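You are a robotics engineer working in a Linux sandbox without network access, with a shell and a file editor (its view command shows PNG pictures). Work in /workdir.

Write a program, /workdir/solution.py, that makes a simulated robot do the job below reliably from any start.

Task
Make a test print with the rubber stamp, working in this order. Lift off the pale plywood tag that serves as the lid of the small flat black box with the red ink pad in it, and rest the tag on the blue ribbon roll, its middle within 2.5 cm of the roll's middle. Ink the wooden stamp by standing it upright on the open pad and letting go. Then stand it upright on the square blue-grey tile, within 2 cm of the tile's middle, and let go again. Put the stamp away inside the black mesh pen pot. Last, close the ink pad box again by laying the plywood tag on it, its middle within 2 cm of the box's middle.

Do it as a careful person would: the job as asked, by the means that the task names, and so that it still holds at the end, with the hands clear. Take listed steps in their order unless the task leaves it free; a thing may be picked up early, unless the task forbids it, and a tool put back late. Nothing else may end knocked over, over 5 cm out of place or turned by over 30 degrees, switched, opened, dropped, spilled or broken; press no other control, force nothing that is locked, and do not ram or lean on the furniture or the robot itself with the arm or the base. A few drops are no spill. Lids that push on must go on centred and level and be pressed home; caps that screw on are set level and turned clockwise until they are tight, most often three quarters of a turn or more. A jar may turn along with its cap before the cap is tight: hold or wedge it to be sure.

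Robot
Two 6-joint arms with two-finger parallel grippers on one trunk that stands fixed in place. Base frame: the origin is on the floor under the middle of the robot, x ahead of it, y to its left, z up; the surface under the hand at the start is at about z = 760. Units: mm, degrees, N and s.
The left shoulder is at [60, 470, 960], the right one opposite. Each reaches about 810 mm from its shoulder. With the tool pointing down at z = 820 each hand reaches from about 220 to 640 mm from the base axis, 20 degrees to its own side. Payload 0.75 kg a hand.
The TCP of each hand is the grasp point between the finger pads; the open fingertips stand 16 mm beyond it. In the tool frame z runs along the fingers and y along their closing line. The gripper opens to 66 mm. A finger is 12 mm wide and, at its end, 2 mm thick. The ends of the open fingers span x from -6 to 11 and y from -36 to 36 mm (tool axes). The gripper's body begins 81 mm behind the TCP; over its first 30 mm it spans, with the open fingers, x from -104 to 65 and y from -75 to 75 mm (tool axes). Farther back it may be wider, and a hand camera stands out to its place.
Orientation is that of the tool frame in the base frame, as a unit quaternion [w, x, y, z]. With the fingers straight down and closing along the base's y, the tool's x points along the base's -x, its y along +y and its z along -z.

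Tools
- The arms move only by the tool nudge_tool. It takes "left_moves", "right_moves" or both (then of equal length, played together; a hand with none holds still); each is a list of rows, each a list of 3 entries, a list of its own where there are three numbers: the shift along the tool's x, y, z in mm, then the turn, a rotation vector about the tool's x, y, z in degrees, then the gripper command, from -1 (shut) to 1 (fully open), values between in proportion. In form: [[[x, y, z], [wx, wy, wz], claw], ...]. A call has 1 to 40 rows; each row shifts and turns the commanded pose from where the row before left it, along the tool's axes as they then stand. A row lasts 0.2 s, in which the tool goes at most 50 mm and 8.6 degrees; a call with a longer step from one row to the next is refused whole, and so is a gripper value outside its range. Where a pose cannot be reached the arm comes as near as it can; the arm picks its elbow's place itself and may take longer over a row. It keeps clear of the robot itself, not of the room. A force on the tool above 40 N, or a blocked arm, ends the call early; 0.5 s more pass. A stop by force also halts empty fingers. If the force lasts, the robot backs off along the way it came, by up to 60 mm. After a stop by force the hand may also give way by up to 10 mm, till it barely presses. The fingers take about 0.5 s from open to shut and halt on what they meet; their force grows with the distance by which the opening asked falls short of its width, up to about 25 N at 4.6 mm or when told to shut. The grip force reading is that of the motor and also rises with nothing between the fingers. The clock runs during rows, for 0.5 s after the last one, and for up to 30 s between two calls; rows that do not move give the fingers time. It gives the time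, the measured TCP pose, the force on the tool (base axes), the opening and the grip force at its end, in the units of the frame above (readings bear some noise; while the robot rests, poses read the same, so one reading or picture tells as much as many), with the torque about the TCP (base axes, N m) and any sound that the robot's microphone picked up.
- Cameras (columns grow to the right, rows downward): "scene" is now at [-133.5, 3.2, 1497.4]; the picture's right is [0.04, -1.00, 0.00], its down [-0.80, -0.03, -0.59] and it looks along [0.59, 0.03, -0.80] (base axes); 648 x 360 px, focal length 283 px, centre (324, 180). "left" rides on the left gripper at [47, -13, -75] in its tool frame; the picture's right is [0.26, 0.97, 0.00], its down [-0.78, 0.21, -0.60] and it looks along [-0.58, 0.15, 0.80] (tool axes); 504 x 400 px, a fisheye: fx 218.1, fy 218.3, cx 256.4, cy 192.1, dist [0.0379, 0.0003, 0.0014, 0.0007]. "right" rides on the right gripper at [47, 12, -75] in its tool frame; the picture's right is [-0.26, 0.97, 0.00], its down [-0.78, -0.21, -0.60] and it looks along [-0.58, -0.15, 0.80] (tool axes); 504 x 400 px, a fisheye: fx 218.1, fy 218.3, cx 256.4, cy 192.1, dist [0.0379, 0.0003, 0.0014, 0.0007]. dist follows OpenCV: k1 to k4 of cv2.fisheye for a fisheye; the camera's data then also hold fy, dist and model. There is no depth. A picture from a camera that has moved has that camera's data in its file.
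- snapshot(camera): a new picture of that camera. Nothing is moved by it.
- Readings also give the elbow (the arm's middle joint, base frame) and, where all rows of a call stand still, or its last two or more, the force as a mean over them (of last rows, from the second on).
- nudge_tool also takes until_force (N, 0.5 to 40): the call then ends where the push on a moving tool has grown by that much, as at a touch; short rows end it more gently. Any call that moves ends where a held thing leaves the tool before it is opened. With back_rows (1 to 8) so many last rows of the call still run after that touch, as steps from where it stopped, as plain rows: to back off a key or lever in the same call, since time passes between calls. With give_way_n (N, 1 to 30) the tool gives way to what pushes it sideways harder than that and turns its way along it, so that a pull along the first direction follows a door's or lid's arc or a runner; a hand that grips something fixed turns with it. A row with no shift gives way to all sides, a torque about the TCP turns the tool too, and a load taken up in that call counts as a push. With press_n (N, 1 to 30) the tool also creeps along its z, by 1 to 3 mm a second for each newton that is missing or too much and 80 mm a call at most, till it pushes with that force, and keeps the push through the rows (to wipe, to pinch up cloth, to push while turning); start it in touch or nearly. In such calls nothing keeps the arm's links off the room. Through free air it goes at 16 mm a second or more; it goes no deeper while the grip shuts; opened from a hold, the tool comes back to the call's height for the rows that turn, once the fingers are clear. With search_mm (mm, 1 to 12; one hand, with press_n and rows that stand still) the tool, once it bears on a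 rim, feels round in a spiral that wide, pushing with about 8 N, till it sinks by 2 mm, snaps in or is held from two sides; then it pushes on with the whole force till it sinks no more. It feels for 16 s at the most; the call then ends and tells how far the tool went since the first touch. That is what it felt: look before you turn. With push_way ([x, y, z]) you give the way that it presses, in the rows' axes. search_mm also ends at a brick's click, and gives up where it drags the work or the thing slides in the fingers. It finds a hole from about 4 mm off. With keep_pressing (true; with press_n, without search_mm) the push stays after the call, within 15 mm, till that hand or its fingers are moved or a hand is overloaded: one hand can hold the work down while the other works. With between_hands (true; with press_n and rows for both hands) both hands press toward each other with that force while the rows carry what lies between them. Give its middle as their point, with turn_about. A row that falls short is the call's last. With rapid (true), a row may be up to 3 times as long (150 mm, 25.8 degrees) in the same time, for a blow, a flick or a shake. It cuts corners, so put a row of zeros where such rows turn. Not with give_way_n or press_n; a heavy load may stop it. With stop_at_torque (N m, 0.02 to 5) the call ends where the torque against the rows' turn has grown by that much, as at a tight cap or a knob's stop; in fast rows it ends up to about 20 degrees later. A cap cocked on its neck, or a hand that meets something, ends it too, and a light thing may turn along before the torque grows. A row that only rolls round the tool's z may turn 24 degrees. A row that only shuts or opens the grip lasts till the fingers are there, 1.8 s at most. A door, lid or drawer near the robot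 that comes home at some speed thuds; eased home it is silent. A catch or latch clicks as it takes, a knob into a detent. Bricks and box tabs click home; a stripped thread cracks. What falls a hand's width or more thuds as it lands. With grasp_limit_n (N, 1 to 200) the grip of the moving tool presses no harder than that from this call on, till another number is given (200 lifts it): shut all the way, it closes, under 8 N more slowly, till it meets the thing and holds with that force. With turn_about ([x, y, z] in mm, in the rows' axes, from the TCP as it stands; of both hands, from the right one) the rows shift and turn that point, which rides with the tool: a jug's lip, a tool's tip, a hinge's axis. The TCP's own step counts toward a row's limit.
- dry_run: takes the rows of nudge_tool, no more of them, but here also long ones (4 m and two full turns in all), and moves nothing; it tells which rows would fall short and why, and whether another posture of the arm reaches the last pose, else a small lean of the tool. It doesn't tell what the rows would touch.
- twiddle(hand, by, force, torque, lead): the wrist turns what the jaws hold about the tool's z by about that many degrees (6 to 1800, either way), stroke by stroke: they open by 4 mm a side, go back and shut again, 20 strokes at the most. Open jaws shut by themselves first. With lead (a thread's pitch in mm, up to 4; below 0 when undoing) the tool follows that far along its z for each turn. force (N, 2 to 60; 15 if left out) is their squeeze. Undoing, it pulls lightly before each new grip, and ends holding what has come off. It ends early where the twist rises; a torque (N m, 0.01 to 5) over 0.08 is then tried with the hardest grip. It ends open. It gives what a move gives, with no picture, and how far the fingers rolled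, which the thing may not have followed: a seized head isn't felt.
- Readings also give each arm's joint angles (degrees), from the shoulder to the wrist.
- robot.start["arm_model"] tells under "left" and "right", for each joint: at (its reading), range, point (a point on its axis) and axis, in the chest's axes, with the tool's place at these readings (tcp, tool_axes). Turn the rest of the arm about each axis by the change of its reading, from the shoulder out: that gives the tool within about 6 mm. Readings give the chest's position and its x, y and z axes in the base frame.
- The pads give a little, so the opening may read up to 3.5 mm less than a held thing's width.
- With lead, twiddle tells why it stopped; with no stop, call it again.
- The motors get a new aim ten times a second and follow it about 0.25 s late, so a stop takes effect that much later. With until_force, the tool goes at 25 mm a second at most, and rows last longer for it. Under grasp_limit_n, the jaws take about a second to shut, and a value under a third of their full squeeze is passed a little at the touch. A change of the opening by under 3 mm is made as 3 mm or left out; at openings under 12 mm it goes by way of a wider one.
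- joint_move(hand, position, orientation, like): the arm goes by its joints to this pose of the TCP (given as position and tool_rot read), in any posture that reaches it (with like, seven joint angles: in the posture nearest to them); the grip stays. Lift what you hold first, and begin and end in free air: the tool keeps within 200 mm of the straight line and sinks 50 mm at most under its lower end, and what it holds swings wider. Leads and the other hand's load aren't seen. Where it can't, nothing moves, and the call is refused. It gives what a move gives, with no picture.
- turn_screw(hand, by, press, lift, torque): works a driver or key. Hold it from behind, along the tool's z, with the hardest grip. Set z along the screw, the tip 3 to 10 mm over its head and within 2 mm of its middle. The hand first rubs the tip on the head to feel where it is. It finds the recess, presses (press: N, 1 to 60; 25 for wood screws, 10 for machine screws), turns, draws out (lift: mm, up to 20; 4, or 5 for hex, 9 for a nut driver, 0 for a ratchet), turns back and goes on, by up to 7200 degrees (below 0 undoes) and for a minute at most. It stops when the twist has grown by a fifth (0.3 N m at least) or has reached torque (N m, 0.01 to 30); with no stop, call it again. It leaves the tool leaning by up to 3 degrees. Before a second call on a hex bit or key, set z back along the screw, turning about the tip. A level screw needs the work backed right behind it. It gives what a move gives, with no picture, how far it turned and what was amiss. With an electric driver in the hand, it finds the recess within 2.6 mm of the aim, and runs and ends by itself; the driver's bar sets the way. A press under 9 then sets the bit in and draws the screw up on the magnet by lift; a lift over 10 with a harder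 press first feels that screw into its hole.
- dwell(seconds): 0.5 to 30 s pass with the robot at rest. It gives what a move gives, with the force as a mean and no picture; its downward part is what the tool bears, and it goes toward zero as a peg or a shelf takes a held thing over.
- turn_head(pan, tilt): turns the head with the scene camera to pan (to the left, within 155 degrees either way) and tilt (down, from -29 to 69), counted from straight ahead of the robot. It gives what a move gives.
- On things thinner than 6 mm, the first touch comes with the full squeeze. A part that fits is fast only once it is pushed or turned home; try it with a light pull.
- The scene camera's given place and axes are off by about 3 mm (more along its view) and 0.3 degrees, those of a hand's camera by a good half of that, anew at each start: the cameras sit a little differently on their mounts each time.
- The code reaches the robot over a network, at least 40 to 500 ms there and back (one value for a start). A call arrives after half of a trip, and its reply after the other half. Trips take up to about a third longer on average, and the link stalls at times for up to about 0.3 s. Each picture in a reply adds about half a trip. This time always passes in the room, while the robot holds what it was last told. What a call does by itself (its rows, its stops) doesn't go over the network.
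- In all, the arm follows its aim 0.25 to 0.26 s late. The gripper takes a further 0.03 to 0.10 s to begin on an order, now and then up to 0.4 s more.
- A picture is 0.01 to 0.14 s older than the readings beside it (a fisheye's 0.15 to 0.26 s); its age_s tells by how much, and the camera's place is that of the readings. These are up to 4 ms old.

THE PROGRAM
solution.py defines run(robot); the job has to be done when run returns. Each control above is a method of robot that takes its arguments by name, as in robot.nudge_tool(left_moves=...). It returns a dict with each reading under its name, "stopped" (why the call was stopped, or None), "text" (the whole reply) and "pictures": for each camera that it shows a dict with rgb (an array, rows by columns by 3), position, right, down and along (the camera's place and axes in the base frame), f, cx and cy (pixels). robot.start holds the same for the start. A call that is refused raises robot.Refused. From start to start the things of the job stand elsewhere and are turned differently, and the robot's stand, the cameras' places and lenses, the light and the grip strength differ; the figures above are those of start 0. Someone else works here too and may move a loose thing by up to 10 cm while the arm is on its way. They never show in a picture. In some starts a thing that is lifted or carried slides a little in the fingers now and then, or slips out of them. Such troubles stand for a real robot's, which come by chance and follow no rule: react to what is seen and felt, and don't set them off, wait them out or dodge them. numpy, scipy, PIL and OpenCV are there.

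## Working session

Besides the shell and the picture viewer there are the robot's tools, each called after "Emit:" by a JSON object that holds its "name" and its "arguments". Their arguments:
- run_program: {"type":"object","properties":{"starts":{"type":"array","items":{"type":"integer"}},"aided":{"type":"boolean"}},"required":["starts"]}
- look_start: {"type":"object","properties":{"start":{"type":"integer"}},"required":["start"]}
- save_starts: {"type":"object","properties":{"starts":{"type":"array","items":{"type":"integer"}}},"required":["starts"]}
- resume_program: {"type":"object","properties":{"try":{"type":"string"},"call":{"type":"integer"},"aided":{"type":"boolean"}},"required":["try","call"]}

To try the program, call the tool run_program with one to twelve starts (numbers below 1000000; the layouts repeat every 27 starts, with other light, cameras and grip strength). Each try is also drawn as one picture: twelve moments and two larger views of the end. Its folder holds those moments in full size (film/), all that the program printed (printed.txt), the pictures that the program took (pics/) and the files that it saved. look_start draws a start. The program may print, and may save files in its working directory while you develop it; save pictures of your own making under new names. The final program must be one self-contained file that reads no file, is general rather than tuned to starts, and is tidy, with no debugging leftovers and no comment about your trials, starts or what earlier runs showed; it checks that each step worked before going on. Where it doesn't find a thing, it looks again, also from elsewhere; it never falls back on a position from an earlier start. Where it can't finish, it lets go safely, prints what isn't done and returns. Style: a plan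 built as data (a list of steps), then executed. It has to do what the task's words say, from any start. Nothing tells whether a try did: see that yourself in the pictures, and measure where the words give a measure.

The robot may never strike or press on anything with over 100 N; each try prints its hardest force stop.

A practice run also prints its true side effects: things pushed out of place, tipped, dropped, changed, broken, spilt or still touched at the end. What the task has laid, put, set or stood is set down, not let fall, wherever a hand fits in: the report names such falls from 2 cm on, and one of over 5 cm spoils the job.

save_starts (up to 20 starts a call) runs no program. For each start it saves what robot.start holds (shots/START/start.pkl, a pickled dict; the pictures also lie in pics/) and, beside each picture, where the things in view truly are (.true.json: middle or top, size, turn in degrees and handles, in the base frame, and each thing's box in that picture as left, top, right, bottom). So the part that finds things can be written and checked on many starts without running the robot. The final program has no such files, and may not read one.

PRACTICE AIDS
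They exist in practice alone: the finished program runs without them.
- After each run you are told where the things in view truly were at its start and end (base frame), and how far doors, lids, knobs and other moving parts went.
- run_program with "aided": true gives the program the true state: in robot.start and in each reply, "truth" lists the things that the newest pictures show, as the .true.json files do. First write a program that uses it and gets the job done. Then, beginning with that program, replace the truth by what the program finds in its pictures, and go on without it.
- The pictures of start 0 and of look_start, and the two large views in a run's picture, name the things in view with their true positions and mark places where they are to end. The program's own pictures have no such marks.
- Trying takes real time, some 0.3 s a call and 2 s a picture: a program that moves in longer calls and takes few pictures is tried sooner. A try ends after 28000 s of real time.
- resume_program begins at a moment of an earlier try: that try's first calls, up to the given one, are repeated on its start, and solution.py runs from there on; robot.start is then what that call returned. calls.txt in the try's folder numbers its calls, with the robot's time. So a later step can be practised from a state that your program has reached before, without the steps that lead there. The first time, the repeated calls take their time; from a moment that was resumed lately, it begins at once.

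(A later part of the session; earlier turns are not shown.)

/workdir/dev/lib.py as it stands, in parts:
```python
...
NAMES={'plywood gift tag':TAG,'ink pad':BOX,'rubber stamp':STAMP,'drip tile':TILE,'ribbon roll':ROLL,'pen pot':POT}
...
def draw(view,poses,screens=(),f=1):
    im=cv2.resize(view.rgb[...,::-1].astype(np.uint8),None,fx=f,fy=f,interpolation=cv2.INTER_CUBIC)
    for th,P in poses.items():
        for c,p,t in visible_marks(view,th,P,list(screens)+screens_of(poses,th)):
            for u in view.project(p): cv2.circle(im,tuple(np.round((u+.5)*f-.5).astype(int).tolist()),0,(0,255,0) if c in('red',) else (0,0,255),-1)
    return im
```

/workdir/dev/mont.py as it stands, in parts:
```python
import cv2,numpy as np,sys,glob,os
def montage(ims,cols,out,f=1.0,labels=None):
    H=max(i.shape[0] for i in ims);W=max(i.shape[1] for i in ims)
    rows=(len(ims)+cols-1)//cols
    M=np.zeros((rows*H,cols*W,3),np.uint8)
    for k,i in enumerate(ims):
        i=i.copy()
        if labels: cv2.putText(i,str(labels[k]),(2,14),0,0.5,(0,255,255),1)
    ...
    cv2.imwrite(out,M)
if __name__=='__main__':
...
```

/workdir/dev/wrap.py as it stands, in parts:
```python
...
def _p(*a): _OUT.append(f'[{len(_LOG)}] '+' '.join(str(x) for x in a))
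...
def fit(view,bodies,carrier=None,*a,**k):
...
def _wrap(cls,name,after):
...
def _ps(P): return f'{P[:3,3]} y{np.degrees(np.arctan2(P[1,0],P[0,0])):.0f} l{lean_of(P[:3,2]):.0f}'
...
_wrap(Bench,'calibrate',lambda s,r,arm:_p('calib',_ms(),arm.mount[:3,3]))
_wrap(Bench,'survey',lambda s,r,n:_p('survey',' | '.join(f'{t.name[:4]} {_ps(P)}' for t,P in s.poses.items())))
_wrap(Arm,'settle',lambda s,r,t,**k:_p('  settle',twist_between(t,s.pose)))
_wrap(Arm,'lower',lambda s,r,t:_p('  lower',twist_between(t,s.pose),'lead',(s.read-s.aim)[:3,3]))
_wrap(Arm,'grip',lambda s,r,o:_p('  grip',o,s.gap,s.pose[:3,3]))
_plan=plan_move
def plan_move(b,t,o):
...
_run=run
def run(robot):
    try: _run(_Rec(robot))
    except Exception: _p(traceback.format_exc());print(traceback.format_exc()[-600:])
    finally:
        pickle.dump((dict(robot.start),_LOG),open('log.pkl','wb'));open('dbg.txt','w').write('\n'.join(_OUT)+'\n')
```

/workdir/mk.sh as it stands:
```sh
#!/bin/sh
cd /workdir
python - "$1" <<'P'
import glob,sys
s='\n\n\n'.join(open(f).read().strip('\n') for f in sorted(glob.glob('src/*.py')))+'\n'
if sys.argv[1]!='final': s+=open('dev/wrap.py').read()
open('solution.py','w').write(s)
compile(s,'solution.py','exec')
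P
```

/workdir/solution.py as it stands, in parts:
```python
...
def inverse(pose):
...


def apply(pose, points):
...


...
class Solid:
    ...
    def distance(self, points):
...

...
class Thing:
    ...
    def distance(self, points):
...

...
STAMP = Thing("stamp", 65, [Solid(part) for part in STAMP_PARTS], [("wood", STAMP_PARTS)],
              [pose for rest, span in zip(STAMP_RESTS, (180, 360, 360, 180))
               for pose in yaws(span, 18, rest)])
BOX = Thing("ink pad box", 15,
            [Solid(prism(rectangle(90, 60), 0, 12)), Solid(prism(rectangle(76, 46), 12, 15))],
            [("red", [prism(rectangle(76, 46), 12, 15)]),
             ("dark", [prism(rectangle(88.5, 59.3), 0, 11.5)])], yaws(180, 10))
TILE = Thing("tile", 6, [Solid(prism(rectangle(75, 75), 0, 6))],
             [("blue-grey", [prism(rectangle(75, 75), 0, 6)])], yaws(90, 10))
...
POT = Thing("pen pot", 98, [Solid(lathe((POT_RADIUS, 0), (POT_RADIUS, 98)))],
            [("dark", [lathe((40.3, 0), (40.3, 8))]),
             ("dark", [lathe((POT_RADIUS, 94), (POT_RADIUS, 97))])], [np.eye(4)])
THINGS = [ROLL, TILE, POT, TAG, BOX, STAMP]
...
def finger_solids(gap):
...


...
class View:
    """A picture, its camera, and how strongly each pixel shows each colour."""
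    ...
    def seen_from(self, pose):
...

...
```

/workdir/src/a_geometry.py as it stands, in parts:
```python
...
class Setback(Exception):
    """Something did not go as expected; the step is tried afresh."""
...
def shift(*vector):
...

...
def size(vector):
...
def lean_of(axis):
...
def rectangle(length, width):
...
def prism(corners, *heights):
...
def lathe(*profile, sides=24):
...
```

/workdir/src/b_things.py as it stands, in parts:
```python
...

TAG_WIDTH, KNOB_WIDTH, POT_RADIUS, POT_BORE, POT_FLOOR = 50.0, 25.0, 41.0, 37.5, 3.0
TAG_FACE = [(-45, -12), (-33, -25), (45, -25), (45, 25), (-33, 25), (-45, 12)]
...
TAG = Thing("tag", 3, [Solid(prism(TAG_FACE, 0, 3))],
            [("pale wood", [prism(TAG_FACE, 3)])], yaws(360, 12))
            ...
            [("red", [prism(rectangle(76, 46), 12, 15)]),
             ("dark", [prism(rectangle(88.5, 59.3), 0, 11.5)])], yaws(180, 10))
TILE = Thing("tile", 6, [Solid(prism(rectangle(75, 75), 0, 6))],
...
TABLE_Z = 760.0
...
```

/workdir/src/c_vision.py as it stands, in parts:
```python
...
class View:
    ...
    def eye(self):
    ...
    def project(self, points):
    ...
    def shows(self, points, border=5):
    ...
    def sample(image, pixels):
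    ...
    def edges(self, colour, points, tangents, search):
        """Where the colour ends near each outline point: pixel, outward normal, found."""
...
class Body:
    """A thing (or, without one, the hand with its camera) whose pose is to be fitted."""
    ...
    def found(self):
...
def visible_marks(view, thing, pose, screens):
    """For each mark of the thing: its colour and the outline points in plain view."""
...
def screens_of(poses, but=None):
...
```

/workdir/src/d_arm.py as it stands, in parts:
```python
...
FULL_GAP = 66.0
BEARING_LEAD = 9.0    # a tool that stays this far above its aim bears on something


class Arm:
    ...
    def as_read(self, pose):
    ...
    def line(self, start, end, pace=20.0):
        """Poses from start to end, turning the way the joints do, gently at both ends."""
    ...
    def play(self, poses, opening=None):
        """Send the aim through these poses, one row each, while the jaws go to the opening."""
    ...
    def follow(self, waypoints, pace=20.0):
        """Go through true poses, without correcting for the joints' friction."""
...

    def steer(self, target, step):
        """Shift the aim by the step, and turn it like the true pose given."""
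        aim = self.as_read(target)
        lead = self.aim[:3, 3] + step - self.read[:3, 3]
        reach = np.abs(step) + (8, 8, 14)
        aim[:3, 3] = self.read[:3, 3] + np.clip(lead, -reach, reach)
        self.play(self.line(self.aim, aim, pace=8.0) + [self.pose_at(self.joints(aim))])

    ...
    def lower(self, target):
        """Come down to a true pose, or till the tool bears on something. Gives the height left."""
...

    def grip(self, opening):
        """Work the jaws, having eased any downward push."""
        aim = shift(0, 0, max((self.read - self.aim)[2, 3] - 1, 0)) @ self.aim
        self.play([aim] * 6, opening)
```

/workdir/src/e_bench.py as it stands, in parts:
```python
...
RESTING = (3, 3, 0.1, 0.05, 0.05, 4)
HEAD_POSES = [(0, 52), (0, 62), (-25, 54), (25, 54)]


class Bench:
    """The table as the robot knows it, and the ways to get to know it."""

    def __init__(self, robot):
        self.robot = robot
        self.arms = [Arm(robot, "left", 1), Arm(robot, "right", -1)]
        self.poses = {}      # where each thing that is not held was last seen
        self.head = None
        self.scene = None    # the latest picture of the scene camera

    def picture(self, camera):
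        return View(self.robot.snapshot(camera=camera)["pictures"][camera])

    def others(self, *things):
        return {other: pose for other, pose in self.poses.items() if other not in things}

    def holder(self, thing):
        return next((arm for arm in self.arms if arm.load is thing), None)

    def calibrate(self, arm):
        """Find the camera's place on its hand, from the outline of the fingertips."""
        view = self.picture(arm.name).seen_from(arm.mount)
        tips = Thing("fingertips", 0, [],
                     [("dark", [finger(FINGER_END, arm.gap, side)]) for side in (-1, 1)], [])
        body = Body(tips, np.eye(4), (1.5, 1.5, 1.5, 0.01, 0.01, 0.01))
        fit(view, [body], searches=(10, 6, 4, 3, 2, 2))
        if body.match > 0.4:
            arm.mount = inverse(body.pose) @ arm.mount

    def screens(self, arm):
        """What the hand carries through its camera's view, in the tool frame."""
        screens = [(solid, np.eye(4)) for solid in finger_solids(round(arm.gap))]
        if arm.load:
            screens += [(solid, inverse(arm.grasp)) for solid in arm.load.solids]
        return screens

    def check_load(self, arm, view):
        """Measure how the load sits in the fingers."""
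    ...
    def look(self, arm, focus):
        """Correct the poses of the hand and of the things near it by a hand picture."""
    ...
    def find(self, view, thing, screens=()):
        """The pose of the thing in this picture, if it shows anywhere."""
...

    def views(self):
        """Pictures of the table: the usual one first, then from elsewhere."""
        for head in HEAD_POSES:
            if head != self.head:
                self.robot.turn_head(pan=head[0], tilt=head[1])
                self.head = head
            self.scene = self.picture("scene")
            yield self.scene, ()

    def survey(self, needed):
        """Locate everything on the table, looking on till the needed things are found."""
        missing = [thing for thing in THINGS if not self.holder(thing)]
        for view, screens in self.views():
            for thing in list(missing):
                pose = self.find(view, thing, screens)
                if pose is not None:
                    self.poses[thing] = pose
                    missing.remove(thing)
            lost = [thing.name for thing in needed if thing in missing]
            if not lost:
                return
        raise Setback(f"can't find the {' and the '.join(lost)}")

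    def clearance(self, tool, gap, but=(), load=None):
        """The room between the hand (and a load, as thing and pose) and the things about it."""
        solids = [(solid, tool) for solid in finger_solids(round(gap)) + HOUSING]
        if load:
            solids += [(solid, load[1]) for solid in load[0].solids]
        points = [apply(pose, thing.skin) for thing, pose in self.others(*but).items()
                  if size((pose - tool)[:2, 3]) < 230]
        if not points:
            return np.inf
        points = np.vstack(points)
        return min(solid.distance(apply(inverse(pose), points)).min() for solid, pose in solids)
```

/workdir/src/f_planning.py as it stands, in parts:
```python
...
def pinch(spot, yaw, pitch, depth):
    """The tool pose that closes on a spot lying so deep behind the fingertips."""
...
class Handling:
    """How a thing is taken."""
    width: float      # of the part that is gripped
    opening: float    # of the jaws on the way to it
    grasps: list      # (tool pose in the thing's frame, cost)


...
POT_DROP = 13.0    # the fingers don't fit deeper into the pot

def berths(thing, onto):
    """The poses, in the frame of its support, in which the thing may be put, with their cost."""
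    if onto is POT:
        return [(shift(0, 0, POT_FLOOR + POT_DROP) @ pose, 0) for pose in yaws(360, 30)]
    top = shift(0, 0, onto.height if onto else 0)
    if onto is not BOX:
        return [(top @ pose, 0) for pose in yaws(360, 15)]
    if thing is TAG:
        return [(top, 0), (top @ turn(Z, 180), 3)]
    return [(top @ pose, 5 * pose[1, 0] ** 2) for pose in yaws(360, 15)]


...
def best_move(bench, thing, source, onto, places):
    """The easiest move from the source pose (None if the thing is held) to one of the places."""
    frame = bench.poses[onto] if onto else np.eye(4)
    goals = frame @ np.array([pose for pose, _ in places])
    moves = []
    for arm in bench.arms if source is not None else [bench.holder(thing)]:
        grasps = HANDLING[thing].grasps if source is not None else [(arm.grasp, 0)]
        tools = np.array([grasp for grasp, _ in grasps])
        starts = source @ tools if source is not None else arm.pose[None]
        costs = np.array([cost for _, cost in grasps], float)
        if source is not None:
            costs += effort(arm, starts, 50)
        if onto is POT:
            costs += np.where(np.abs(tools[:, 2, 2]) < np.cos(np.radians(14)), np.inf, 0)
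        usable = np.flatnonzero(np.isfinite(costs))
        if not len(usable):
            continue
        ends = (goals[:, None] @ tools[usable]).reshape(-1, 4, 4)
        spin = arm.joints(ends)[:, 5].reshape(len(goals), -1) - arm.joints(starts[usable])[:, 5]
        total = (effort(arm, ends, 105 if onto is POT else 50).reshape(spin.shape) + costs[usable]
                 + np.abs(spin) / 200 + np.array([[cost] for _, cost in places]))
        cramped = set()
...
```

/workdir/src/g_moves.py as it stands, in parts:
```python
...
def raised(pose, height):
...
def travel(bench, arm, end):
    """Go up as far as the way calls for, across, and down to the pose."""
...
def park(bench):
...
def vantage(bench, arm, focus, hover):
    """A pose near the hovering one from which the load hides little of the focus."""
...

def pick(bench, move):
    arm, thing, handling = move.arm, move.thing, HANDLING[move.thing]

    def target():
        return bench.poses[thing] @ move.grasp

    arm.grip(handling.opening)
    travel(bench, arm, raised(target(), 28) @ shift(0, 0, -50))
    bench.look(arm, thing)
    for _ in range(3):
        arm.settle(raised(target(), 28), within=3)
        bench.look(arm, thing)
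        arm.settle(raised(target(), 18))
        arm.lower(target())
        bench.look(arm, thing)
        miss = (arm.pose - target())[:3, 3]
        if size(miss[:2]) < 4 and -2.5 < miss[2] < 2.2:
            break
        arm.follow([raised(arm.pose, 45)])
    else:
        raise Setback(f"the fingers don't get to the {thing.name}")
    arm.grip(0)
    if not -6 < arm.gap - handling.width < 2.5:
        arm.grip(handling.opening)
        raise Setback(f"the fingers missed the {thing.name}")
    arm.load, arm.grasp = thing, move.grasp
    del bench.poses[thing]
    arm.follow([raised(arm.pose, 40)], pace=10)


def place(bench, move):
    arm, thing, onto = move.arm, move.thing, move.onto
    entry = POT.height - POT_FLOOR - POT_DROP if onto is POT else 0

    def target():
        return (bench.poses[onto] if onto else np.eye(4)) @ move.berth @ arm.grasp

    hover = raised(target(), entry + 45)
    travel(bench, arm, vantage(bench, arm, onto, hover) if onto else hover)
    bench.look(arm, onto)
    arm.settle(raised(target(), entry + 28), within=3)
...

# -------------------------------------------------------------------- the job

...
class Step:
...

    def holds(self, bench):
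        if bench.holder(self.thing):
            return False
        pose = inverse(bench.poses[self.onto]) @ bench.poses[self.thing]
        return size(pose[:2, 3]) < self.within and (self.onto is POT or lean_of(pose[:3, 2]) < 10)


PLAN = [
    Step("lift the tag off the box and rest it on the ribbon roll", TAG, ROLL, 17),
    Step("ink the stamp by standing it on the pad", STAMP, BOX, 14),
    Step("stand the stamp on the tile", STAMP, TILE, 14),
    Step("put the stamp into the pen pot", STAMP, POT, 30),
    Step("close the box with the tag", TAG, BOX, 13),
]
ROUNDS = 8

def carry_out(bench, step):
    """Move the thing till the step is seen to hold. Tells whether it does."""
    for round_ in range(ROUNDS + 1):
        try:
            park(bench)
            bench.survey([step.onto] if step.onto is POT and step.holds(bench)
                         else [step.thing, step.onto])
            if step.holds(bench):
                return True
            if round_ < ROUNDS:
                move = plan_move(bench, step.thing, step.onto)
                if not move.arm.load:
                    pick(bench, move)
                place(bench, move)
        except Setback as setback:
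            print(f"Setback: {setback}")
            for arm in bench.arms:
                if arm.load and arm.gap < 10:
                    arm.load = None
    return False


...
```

View /workdir/v/a.png

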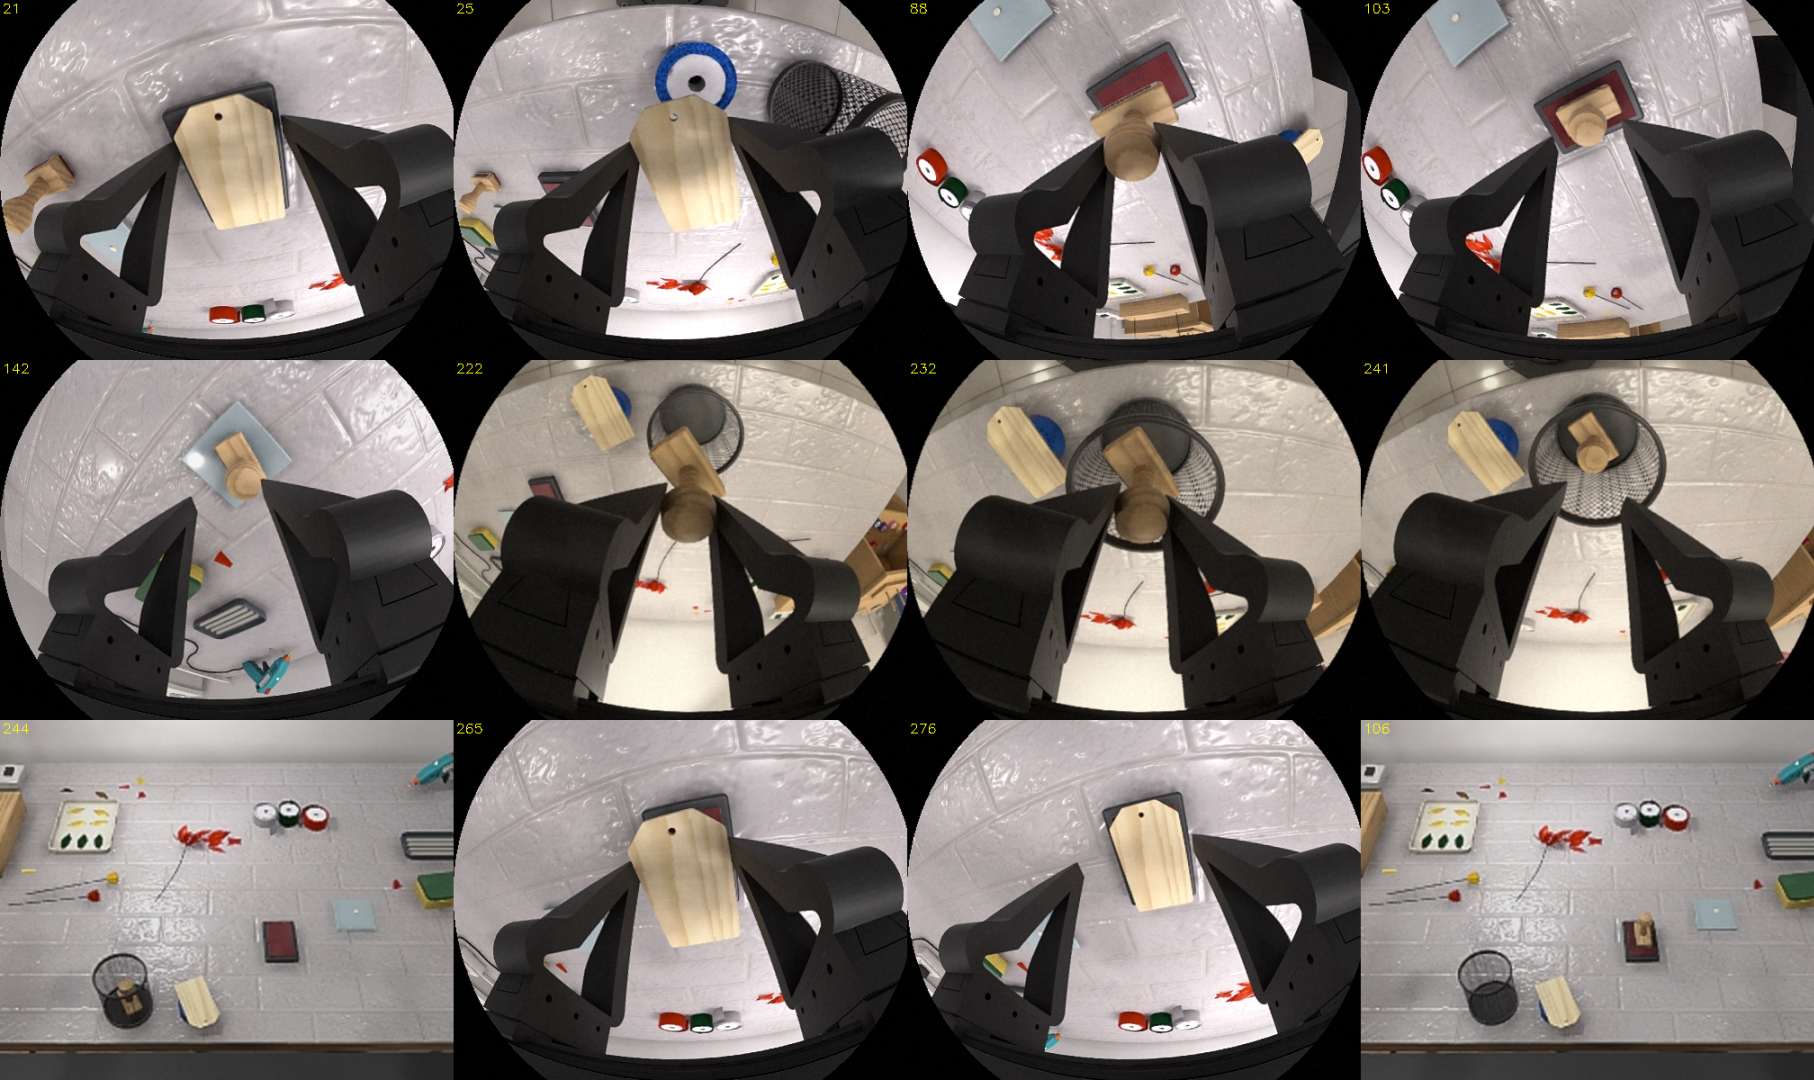

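```bash
cd /workdir && cat >> dev/lib.py <<'E'

def load(run):
    d=run if run.startswith('runs') else sorted(glob.glob('runs/'+run+'*'))[0]
    st,L=pickle.load(open(d+'/log.pkl','rb'))
    for n,k,r in L:
        for p in r['pictures'].values(): p['rgb']=cv2.imdecode(p['rgb'],1)
    return st,L
def truth_of(r):
    T={}
    for t in r.get('truth') or []:
        if t['name'] in NAMES and t['centre'][0]<700: T.setdefault(NAMES[t['name']],t)
    return T
E
python - <<'E'
p='/workdir/dev/wrap.py';s=open(p).read()
s=s.replace("_plan=plan_move","""_ST=[]
def _keep(s,r,arm,focus,*a,**k): _ST.append((len(_LOG),arm.name,arm.pose,arm.mount,arm.gap,arm.load and arm.load.name,arm.grasp,{t.name:P for t,P in s.poses.items()},focus and focus.name))
_wrap(Bench,'look',_keep)
_plan=plan_move""").replace("open('dbg.txt'","pickle.dump(_ST,open('st.pkl','wb'));open('dbg.txt'")
open(p,'w').write(s)
E
./mk.sh dev; cat > dev/replay.py <<'E'
# replays a run's replies through solution.py (as long as the calls agree in kind)
import sys,os,glob,pickle,cv2
d=sorted(glob.glob('/workdir/runs/'+sys.argv[1]+'*'))[0]
st,L=pickle.load(open(d+'/log.pkl','rb'))
class Robot:
    start=st;i=0
    class Refused(Exception): pass
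    def __getattr__(s,n):
        def f(**k):
            if s.i>=len(L) or L[s.i][0]!=n: raise RuntimeError(f'diverged at {s.i+1}')
            r=dict(L[s.i][2]);s.i+=1
            r['pictures']={a:{**p,'rgb':cv2.imdecode(p['rgb'],1)} for a,p in r['pictures'].items()};return r
        return f
os.makedirs('/workdir/v/replay',exist_ok=True);src=open('/workdir/solution.py').read();os.chdir('/workdir/v/replay')
import time;t=time.process_time()
exec(src);run(Robot());print('cpu',time.process_time()-t)
E
python dev/replay.py 008_start0; cp v/replay/st.pkl runs/008_start0/
cat > dev/over.py <<'E'
import sys
exec(open('dev/lib.py').read())
BY={t.name:t for t in THINGS}
def states(run):
    st,L=load(run);d=sorted(glob.glob('runs/'+run+'*'))[0];out={}
    for k,h,pose,mount,gap,ld,grasp,poses,focus in pickle.load(open(d+'/st.pkl','rb')):
        poses={BY[n]:P for n,P in poses.items()}
        if ld: poses[BY[ld]]=pose@inverse(grasp)
        out[k]=(View(L[k-1][2]['pictures'][h]).seen_from(pose@mount),poses,[(s,pose) for s in finger_solids(round(gap))],pose,gap)
    return out,L
if __name__=='__main__':
    S,L=states(sys.argv[1]);ims=[]
    for k in map(int,sys.argv[3:]):
        v,poses,scr,*_=S[k];ims.append(draw(v,poses,scr,2)[0:520,200:840])
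    montage(ims,int(sys.argv[2]),'v/a.png',1,sys.argv[3:])
E
python dev/over.py 008_start0 3 21 90 122 222 232 241
python - <<'E'
__name__='x'
exec(open('/workdir/dev/over.py').read())
S,L=states('008_start0')
for k in (103,142,144,178,241): print(k,[(t['name'],t['centre'],t['foot_top_z']) for th,t in truth_of(L[k-1][2]).items() if th in (STAMP,TILE,BOX)])
print(truth_of(L[240][2])[POT])
v,poses,scr,pose,gap=S[232];P=poses[POT]
tool=pose.copy();tool[:3,3]=[304.3,158.9,836.5]
for g in (23,27): print(g,min(s.distance(apply(inverse(tool),apply(P,POT.skin))).min() for s in finger_solids(g)))
E
```

```text
Done: lift the tag off the box and rest it on the ribbon roll
Done: ink the stamp by standing it on the pad
Done: stand the stamp on the tile
Done: put the stamp into the pen pot
Done: close the box with the tag
cpu 20.488870192
103 [('rubber stamp', [427.0, -106.0, 807.0], [775.0, 840.0]), ('ink pad', [428.0, -103.0, 767.0], [760.0, 775.0]), ('drip tile', [493.0, -249.0, 763.0], [760.0, 766.0])]
142 [('rubber stamp', [497.0, -247.0, 798.0], [766.0, 831.0]), ('ink pad', [427.0, -104.0, 767.0], [760.0, 775.0]), ('drip tile', [493.0, -249.0, 763.0], [760.0, 766.0])]
144 [('rubber stamp', [497.0, -247.0, 798.0], [766.0, 831.0]), ('ink pad', [427.0, -104.0, 767.0], [760.0, 775.0]), ('drip tile', [493.0, -249.0, 763.0], [760.0, 766.0])]
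178 [('rubber stamp', [328.0, -36.0, 792.0], [760.0, 825.0]), ('ink pad', [427.0, -104.0, 767.0], [760.0, 775.0]), ('drip tile', [491.0, -250.0, 763.0], [760.0, 766.0])]
241 [('rubber stamp', [297.0, 152.0, 796.0], [764.0, 829.0]), ('ink pad', [427.0, -104.0, 767.0], [760.0, 775.0]), ('drip tile', [491.0, -250.0, 763.0], [760.0, 766.0])]
{'name': 'pen pot', 'centre': [294.0, 155.0, 809.0], 'size': [80.0, 80.0, 98.0], 'yaw': -162.0, 'tilt': 0, 'foot_top_z': [760.0, 858.0]}
23 -0.006808891650242899
27 -0.03060636389191629
```

View /workdir/v/a.png

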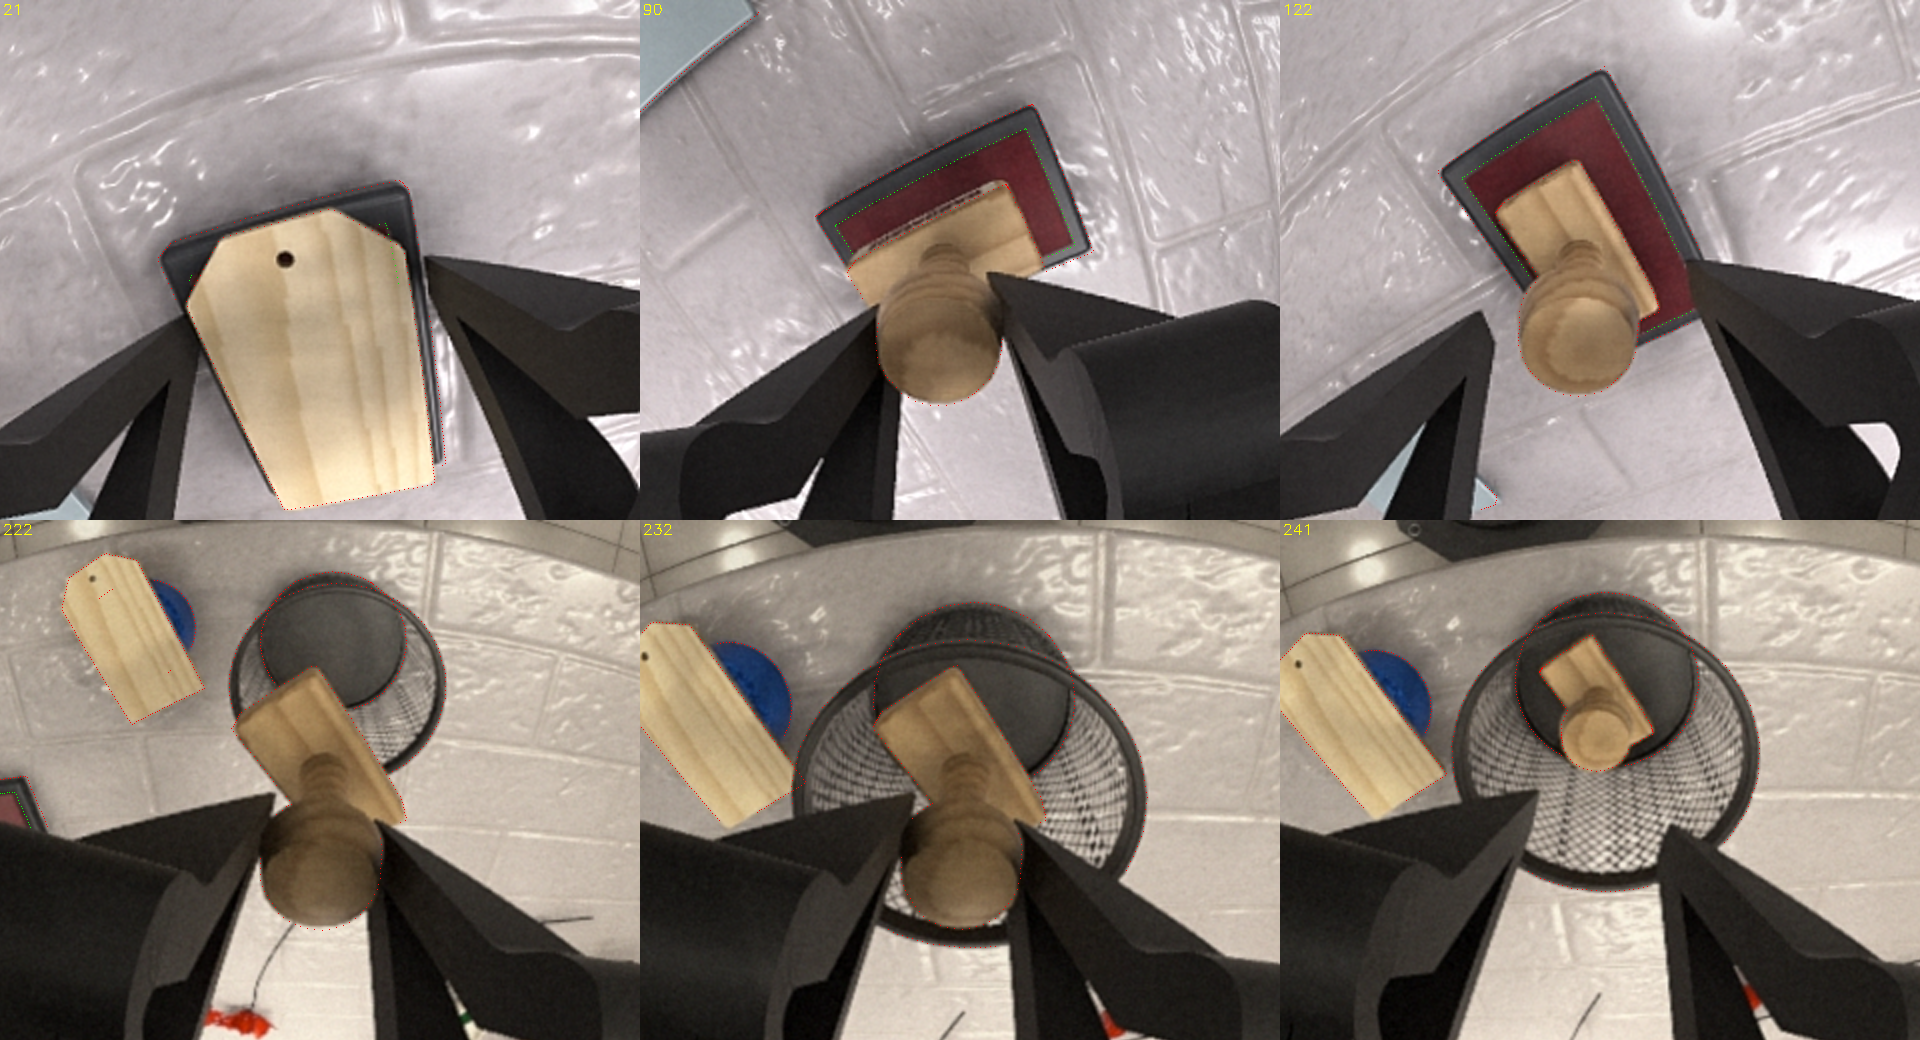

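```bash
cd /workdir && cat > dev/t12.py <<'E'
__name__='x'
exec(open('/workdir/dev/over.py').read())
from scipy.optimize import least_squares
S,L=states('008_start0')
ks=[51,88,90,103,109,112,122,148,163,165,178,183]
def shape(p): return [("red",[prism(rectangle(p[0],p[1]),p[2]-.5,p[2])]),("dark",[prism(rectangle(p[3],p[4]),p[6],p[5])])]
def resid(p,obs=None):
    BOX.marks=shape(p);out=[]
    for k in ks:
        v,poses,scr,pose,gap=S[k]
        for c,pts,tn in visible_marks(v,BOX,poses[BOX],scr+screens_of(poses,BOX)):
            px,n,ok=v.edges(c,pts,tn,3);m=((v.project(pts)-px)*n).sum(1)
            loc=apply(inverse(poses[BOX]),pts);out+=[(c=='red',abs(l[0])/45>abs(l[1])/30,l[2]>8,o,mm*size(q-v.eye)/218) for l,o,mm,q in zip(loc,ok,m,pts)]
    return np.array(out,float)
for p in ([76,46,15,88.5,59.3,11.5,0],[75,45,15,88.5,59.3,11.5,1],[74,44,15,88.5,59,11,1],[76,46,14,89,59,11,1.5]):
    for k in ks:
        v,poses,scr,pose,gap=S[k];BOX.marks=shape(p);b=Body(BOX,poses[BOX],RESTING);fit(v,[b],screens=scr+screens_of(poses,BOX));poses[BOX]=b.pose
    r=resid(p);print(p)
    for red in (1,0):
        for end in (1,0):
            for top in (1,0):
                q=r[(r[:,0]==red)&(r[:,1]==end)&(r[:,2]==top)]
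                if len(q): print('  red',red,'end',end,'top',top,len(q),f'found {q[:,3].mean():.2f} miss mm {np.median(q[q[:,3]>0,4]):.2f} sd {q[q[:,3]>0,4].std():.2f}')
# wood over the pot floor
for k,(n,kw,r) in enumerate(L,1):
    if k in (178,180,241,243,244,278,106):
        for c,p in r['pictures'].items():
            v=S[k][0] if k in S else View(p);P=S[241][1][POT] if k>240 else S[222][1][POT]
            pts=apply(P,lathe((8,10),(16,10),(24,10),(30,10)))
            print(k,c,v.sample(v.colours['wood'],v.project(pts)[None]).mean())
E
python dev/t12.py
```

```text
[76, 46, 15, 88.5, 59.3, 11.5, 0]
  red 1 end 1 top 1 656 found 0.89 miss mm 0.05 sd 0.46
  red 1 end 0 top 1 813 found 0.97 miss mm -0.02 sd 0.49
  red 0 end 1 top 1 561 found 1.00 miss mm -0.40 sd 1.08
  red 0 end 1 top 0 182 found 0.29 miss mm 0.04 sd 1.09
  red 0 end 0 top 1 623 found 1.00 miss mm -0.22 sd 0.43
  red 0 end 0 top 0 588 found 0.72 miss mm -0.17 sd 1.55
[75, 45, 15, 88.5, 59.3, 11.5, 1]
  red 1 end 1 top 1 658 found 0.93 miss mm -0.28 sd 0.53
  red 1 end 0 top 1 779 found 0.97 miss mm -0.42 sd 0.50
  red 0 end 1 top 1 561 found 1.00 miss mm -0.37 sd 1.00
  red 0 end 1 top 0 184 found 0.28 miss mm 0.06 sd 1.05
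  red 0 end 0 top 1 629 found 1.00 miss mm -0.19 sd 0.49
  red 0 end 0 top 0 576 found 0.71 miss mm -0.12 sd 1.70
[74, 44, 15, 88.5, 59, 11, 1]
  red 1 end 1 top 1 658 found 0.93 miss mm -0.87 sd 0.69
  red 1 end 0 top 1 756 found 0.97 miss mm -0.95 sd 0.63
  red 0 end 1 top 1 577 found 1.00 miss mm -0.26 sd 0.99
  red 0 end 1 top 0 218 found 0.39 miss mm 0.04 sd 0.96
  red 0 end 0 top 1 610 found 0.99 miss mm -0.49 sd 0.61
  red 0 end 0 top 0 537 found 0.70 miss mm -0.44 sd 1.69
[76, 46, 14, 89, 59, 11, 1.5]
  red 1 end 1 top 1 660 found 0.90 miss mm -0.02 sd 0.54
  red 1 end 0 top 1 796 found 0.97 miss mm -0.06 sd 0.47
  red 0 end 1 top 1 593 found 0.99 miss mm -0.23 sd 1.05
  red 0 end 1 top 0 255 found 0.47 miss mm -0.12 sd 0.81
  red 0 end 0 top 1 589 found 1.00 miss mm -0.40 sd 0.36
  red 0 end 0 top 0 500 found 0.65 miss mm -0.53 sd 1.78
106 scene 0.0
178 right 0.0
180 scene 0.0
241 left 0.6258352
243 scene 0.4649906
244 scene 0.46066058
278 scene 0.4639959
```

```bash
cd /workdir && python - <<'E'
import re
def sub(p,a,b):
    s=open(p).read();assert a in s,(p,a);open(p,'w').write(s.replace(a,b))
def between(p,a,b,new):
    s=open(p).read();i=s.index(a);j=s.index(b,i) if b else len(s);open(p,'w').write(s[:i]+new+s[j:])
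sub('src/b_things.py','37.5, 3.0','37.5, 4.0')
sub('src/b_things.py','rectangle(88.5, 59.3), 0, 11.5','rectangle(89.2, 59.6), 0.5, 11.5')
sub('src/d_arm.py','BEARING_LEAD = 9.0    # a tool that stays this far above its aim bears on something\n','')
between('src/d_arm.py','    def steer(','    def grip(','''    def lower(self, target, within=0.9, beyond=0.0):
        """Come down to a true pose, or till the tool bears on something; gives the height left.

        The joints stick, so the aim only ever goes down, by what is still missing.
        """
        stuck = 0.0
        for _ in range(20):
            miss = (target - self.pose)[:3, 3]
            height, lag = -miss[2], (self.read - self.aim)[2, 3]
            if height + beyond < within or (stuck > 4 and lag > 9):
                break
            if height > 9:
                drop = min(height - (5 if height < 18 else 11), 25) + max(-lag, 0)
            else:
                drop = np.clip(height + beyond, 1.5, 3) + max(-lag, 0)
            aim, before = self.as_read(target), self.read[2, 3]
            aim[:3, 3] = self.aim[:3, 3] + np.r_[miss[:2] * np.clip(height / 15, 0, 0.9), -drop]
            poses = self.line(self.aim, aim, pace=8.0)
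            self.play(poses + poses[-1:])
            stuck = stuck + drop if before - self.read[2, 3] < 0.25 * drop else 0.0
        return (self.pose - target)[2, 3]

''')
sub('src/e_bench.py','''        self.head = None
''','''        self.seen = set()    # the things found since a hand last went to work
        self.head = None
''')
between('src/e_bench.py','    def survey(','    def clearance(','''    def pot_shows_stamp(self, view):
        floor = apply(self.poses[POT], lathe((8, 10), (16, 10), (24, 10), (30, 10)))
        return (view.shows(floor).all()
                and view.sample(view.colours["wood"], view.project(floor)[None]).mean() > 0.2)

    def note_things(self, view, screens):
        """Take from the picture the things that have not been found yet."""
        for thing in THINGS:
            if thing in self.seen or self.holder(thing):
                continue
            pose = self.find(view, thing, screens)
            if thing is STAMP and pose is None and POT in self.seen and self.pot_shows_stamp(view):
                pose = shift(0, 0, POT_FLOOR) @ self.poses[POT]
            if pose is not None:
                self.poses[thing] = pose
                self.seen.add(thing)

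''')
between('src/e_bench.py','    def views(','    def pot_shows','''    def scene_view(self, head):
        if head != self.head:
            self.robot.turn_head(pan=head[0], tilt=head[1])
            self.head = head
        self.scene = self.picture("scene")
        return self.scene

''')
sub('src/e_bench.py','HEAD_POSES = [(0, 52), (0, 62), (-25, 54), (25, 54)]\n','')
between('src/f_planning.py','    grasps: list ','def berths','''    leeway: tuple     # how far off the tool may be along its x and y, and too low
    grasps: list      # (tool pose in the thing's frame, cost)


def knob_grasps(pitches, depth, dislike):
    return [(pinch((0, 0, 51), yaw, pitch, depth), (pitch / dislike) ** 2)
            for yaw in range(0, 360, 15) for pitch in pitches]


# The tag is taken off its middle, where the fingertips pass beside the roll.
HANDLING = {
    TAG: Handling(TAG_WIDTH, 58, (6, 3.2, 3), [
        (pinch((along, 0, tips + 5 * abs(np.sin(np.radians(pitch)))), yaw, pitch, 0),
         cost + (pitch / 20) ** 2)
        for along in (-23, 23) for yaw in (0, 180) for pitch in range(-32, 33, 8)
        for tips, cost in ((-1.5, 0), (0.6, 4))]),
    STAMP: Handling(KNOB_WIDTH, 50, (3.2, 7, 5), knob_grasps(range(-50, 51, 10), 10, 25)),
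}
# For the pot the knob is held near the fingertips, so that the stamp reaches far down.
POT_GRASPS = knob_grasps((-12, -6, 0, 6, 12), 7, 8)
THROAT = np.array([0.5, 0, -18.5])    # the fingers fit into the pot up to this point of the tool


''')
sub('src/f_planning.py','POT_FLOOR + POT_DROP','POT_FLOOR + 15')
sub('src/f_planning.py','''        grasps = HANDLING[thing].grasps if source is not None else [(arm.grasp, 0)]
''','''        grasps = ([(arm.grasp, 0)] if source is None
                  else POT_GRASPS if onto is POT else HANDLING[thing].grasps)
''')
sub('src/f_planning.py','np.radians(14)','np.radians(17)')
between('src/g_moves.py','def pick(','# ------------------------------------------------------------------'+'-- the job','''def pick(bench, move):
    arm, thing, handling = move.arm, move.thing, HANDLING[move.thing]

    def target():
        return bench.poses[thing] @ move.grasp

    arm.opening = handling.opening
    travel(bench, arm, raised(target(), 30) @ shift(0, 0, -50))
    bench.look(arm, thing)
    for _ in range(4):
        if arm.lower(raised(target(), 20), within=14) > -10:
            bench.look(arm, thing)
        blocked = arm.lower(target()) > 1
        bench.look(arm, thing)
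        aside = np.abs((inverse(target()) @ arm.pose)[:2, 3])
        height = (arm.pose - target())[2, 3]
        placed = (aside < handling.leeway[:2]).all() and height > -handling.leeway[2]
        if placed and height < 2:
            break
        if blocked or not placed:
            arm.follow([raised(arm.pose, 55)])
    else:
        raise Setback(f"the fingers don't get to the {thing.name}")
    arm.grip(0)
    if not -6 < arm.gap - handling.width < 2.5:
        arm.grip(handling.opening)
        raise Setback(f"the fingers missed the {thing.name}")
    arm.load, arm.grasp = thing, move.grasp
    del bench.poses[thing]
    arm.follow([raised(arm.pose, 45)], pace=10)


def place(bench, move):
    arm, thing, onto = move.arm, move.thing, move.onto

    def target():
        tool = (bench.poses[onto] if onto else np.eye(4)) @ move.berth @ arm.grasp
        if onto is POT:
            return shift(apply(bench.poses[POT], POT.height * Z) - apply(tool, THROAT)) @ tool
        return tool

    entry = POT.height - move.berth[2, 3] if onto is POT else 0
    hover = raised(target(), entry + 50)
    travel(bench, arm, vantage(bench, arm, onto, hover) if onto else hover)
    bench.look(arm, onto)
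    arm.follow([raised(target(), entry + 50)])
    if thing is STAMP:
        arm.lower(raised(target(), entry + 15), within=14)
        bench.look(arm, onto)
    if onto is POT:
        arm.lower(raised(target(), 20), within=14)
        bench.look(arm, onto)
        if arm.lower(target()) > 12:
            raise Setback("the stamp doesn't go down into the pot")
    elif not -7 < arm.lower(target(), beyond=9) < 8:
        raise Setback(f"the {thing.name} doesn't come to bear where it should")
    bench.poses[thing] = arm.pose @ inverse(arm.grasp)
    bench.poses[thing][2, 3] = TABLE_Z + (POT_FLOOR if onto is POT else onto.height if onto else 0)
    arm.grip(HANDLING[thing].width + (4 if onto is POT else 12))
    arm.load = None
    if arm.gap < arm.opening - 1.5:    # wedged in the pot, the fingers would lift it
        arm.grip(arm.gap - 3)
    arm.follow([raised(arm.pose, 65)], pace=10)
    bench.look(arm, POT if onto is POT else thing)


''')
between('src/g_moves.py','    def holds(','PLAN = ','''    def holds(self, bench):
        if self.thing not in bench.seen or self.onto not in bench.poses:
            return False
        pose = inverse(bench.poses[self.onto]) @ bench.poses[self.thing]
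        return size(pose[:2, 3]) < self.within and (self.onto is POT or lean_of(pose[:3, 2]) < 10)

    def missing(self, bench):
        """The things that have to be found before anything can be done about this step."""
        return [] if self.holds(bench) else [thing for thing in (self.thing, self.onto)
                                             if thing not in bench.seen and not bench.holder(thing)]


''')
between('src/g_moves.py','def carry_out(','def run(','''HEAD_POSES = [(0, 52), (0, 62), (-25, 54), (25, 54)]


def outlooks(bench):
    """Pictures of the table: the usual one first, then from elsewhere."""
    park(bench)
    for head in HEAD_POSES:
        yield bench.scene_view(head), ()


def survey(bench, step):
    """Look at the table till what the step needs is found."""
    pictures = outlooks(bench)
    while step.missing(bench):
        picture = next(pictures, None)
        if picture is None:
            names = " and the ".join(thing.name for thing in step.missing(bench))
            raise Setback(f"can't find the {names}")
        bench.note_things(*picture)


def carry_out(bench, step):
    """Move the thing till the step is seen to hold. Tells whether it does."""
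    for round_ in range(ROUNDS + 1):
        try:
            survey(bench, step)
            if step.holds(bench):
                return True
            if round_ < ROUNDS:
                bench.seen.clear()
                move = plan_move(bench, step.thing, step.onto)
                if not move.arm.load:
                    pick(bench, move)
                place(bench, move)
        except Setback as setback:
            print(f"Setback: {setback}")
            for arm in bench.arms:
                if arm.load and arm.gap < 10:
                    arm.load = None
    return False


''')
p='dev/wrap.py';s=open(p).read()
s=s.replace("_wrap(Bench,'survey',lambda s,r,n:_p('survey',' | '.join(f'{t.name[:4]} {_ps(P)}' for t,P in s.poses.items())))","_wrap(Bench,'note_things',lambda s,r,*a:_p('survey',' | '.join(f'{t.name[:4]}{\"\" if t in s.seen else \"?\"} {_ps(P)}' for t,P in s.poses.items())))")
s=re.sub(r"_wrap\(Arm,'settle'.*\n","",s).replace("lambda s,r,t:_p('  lower'","lambda s,r,t,**k:_p('  lower'")
open(p,'w').write(s)
E
./mk.sh dev
```

```text
(no output)
```

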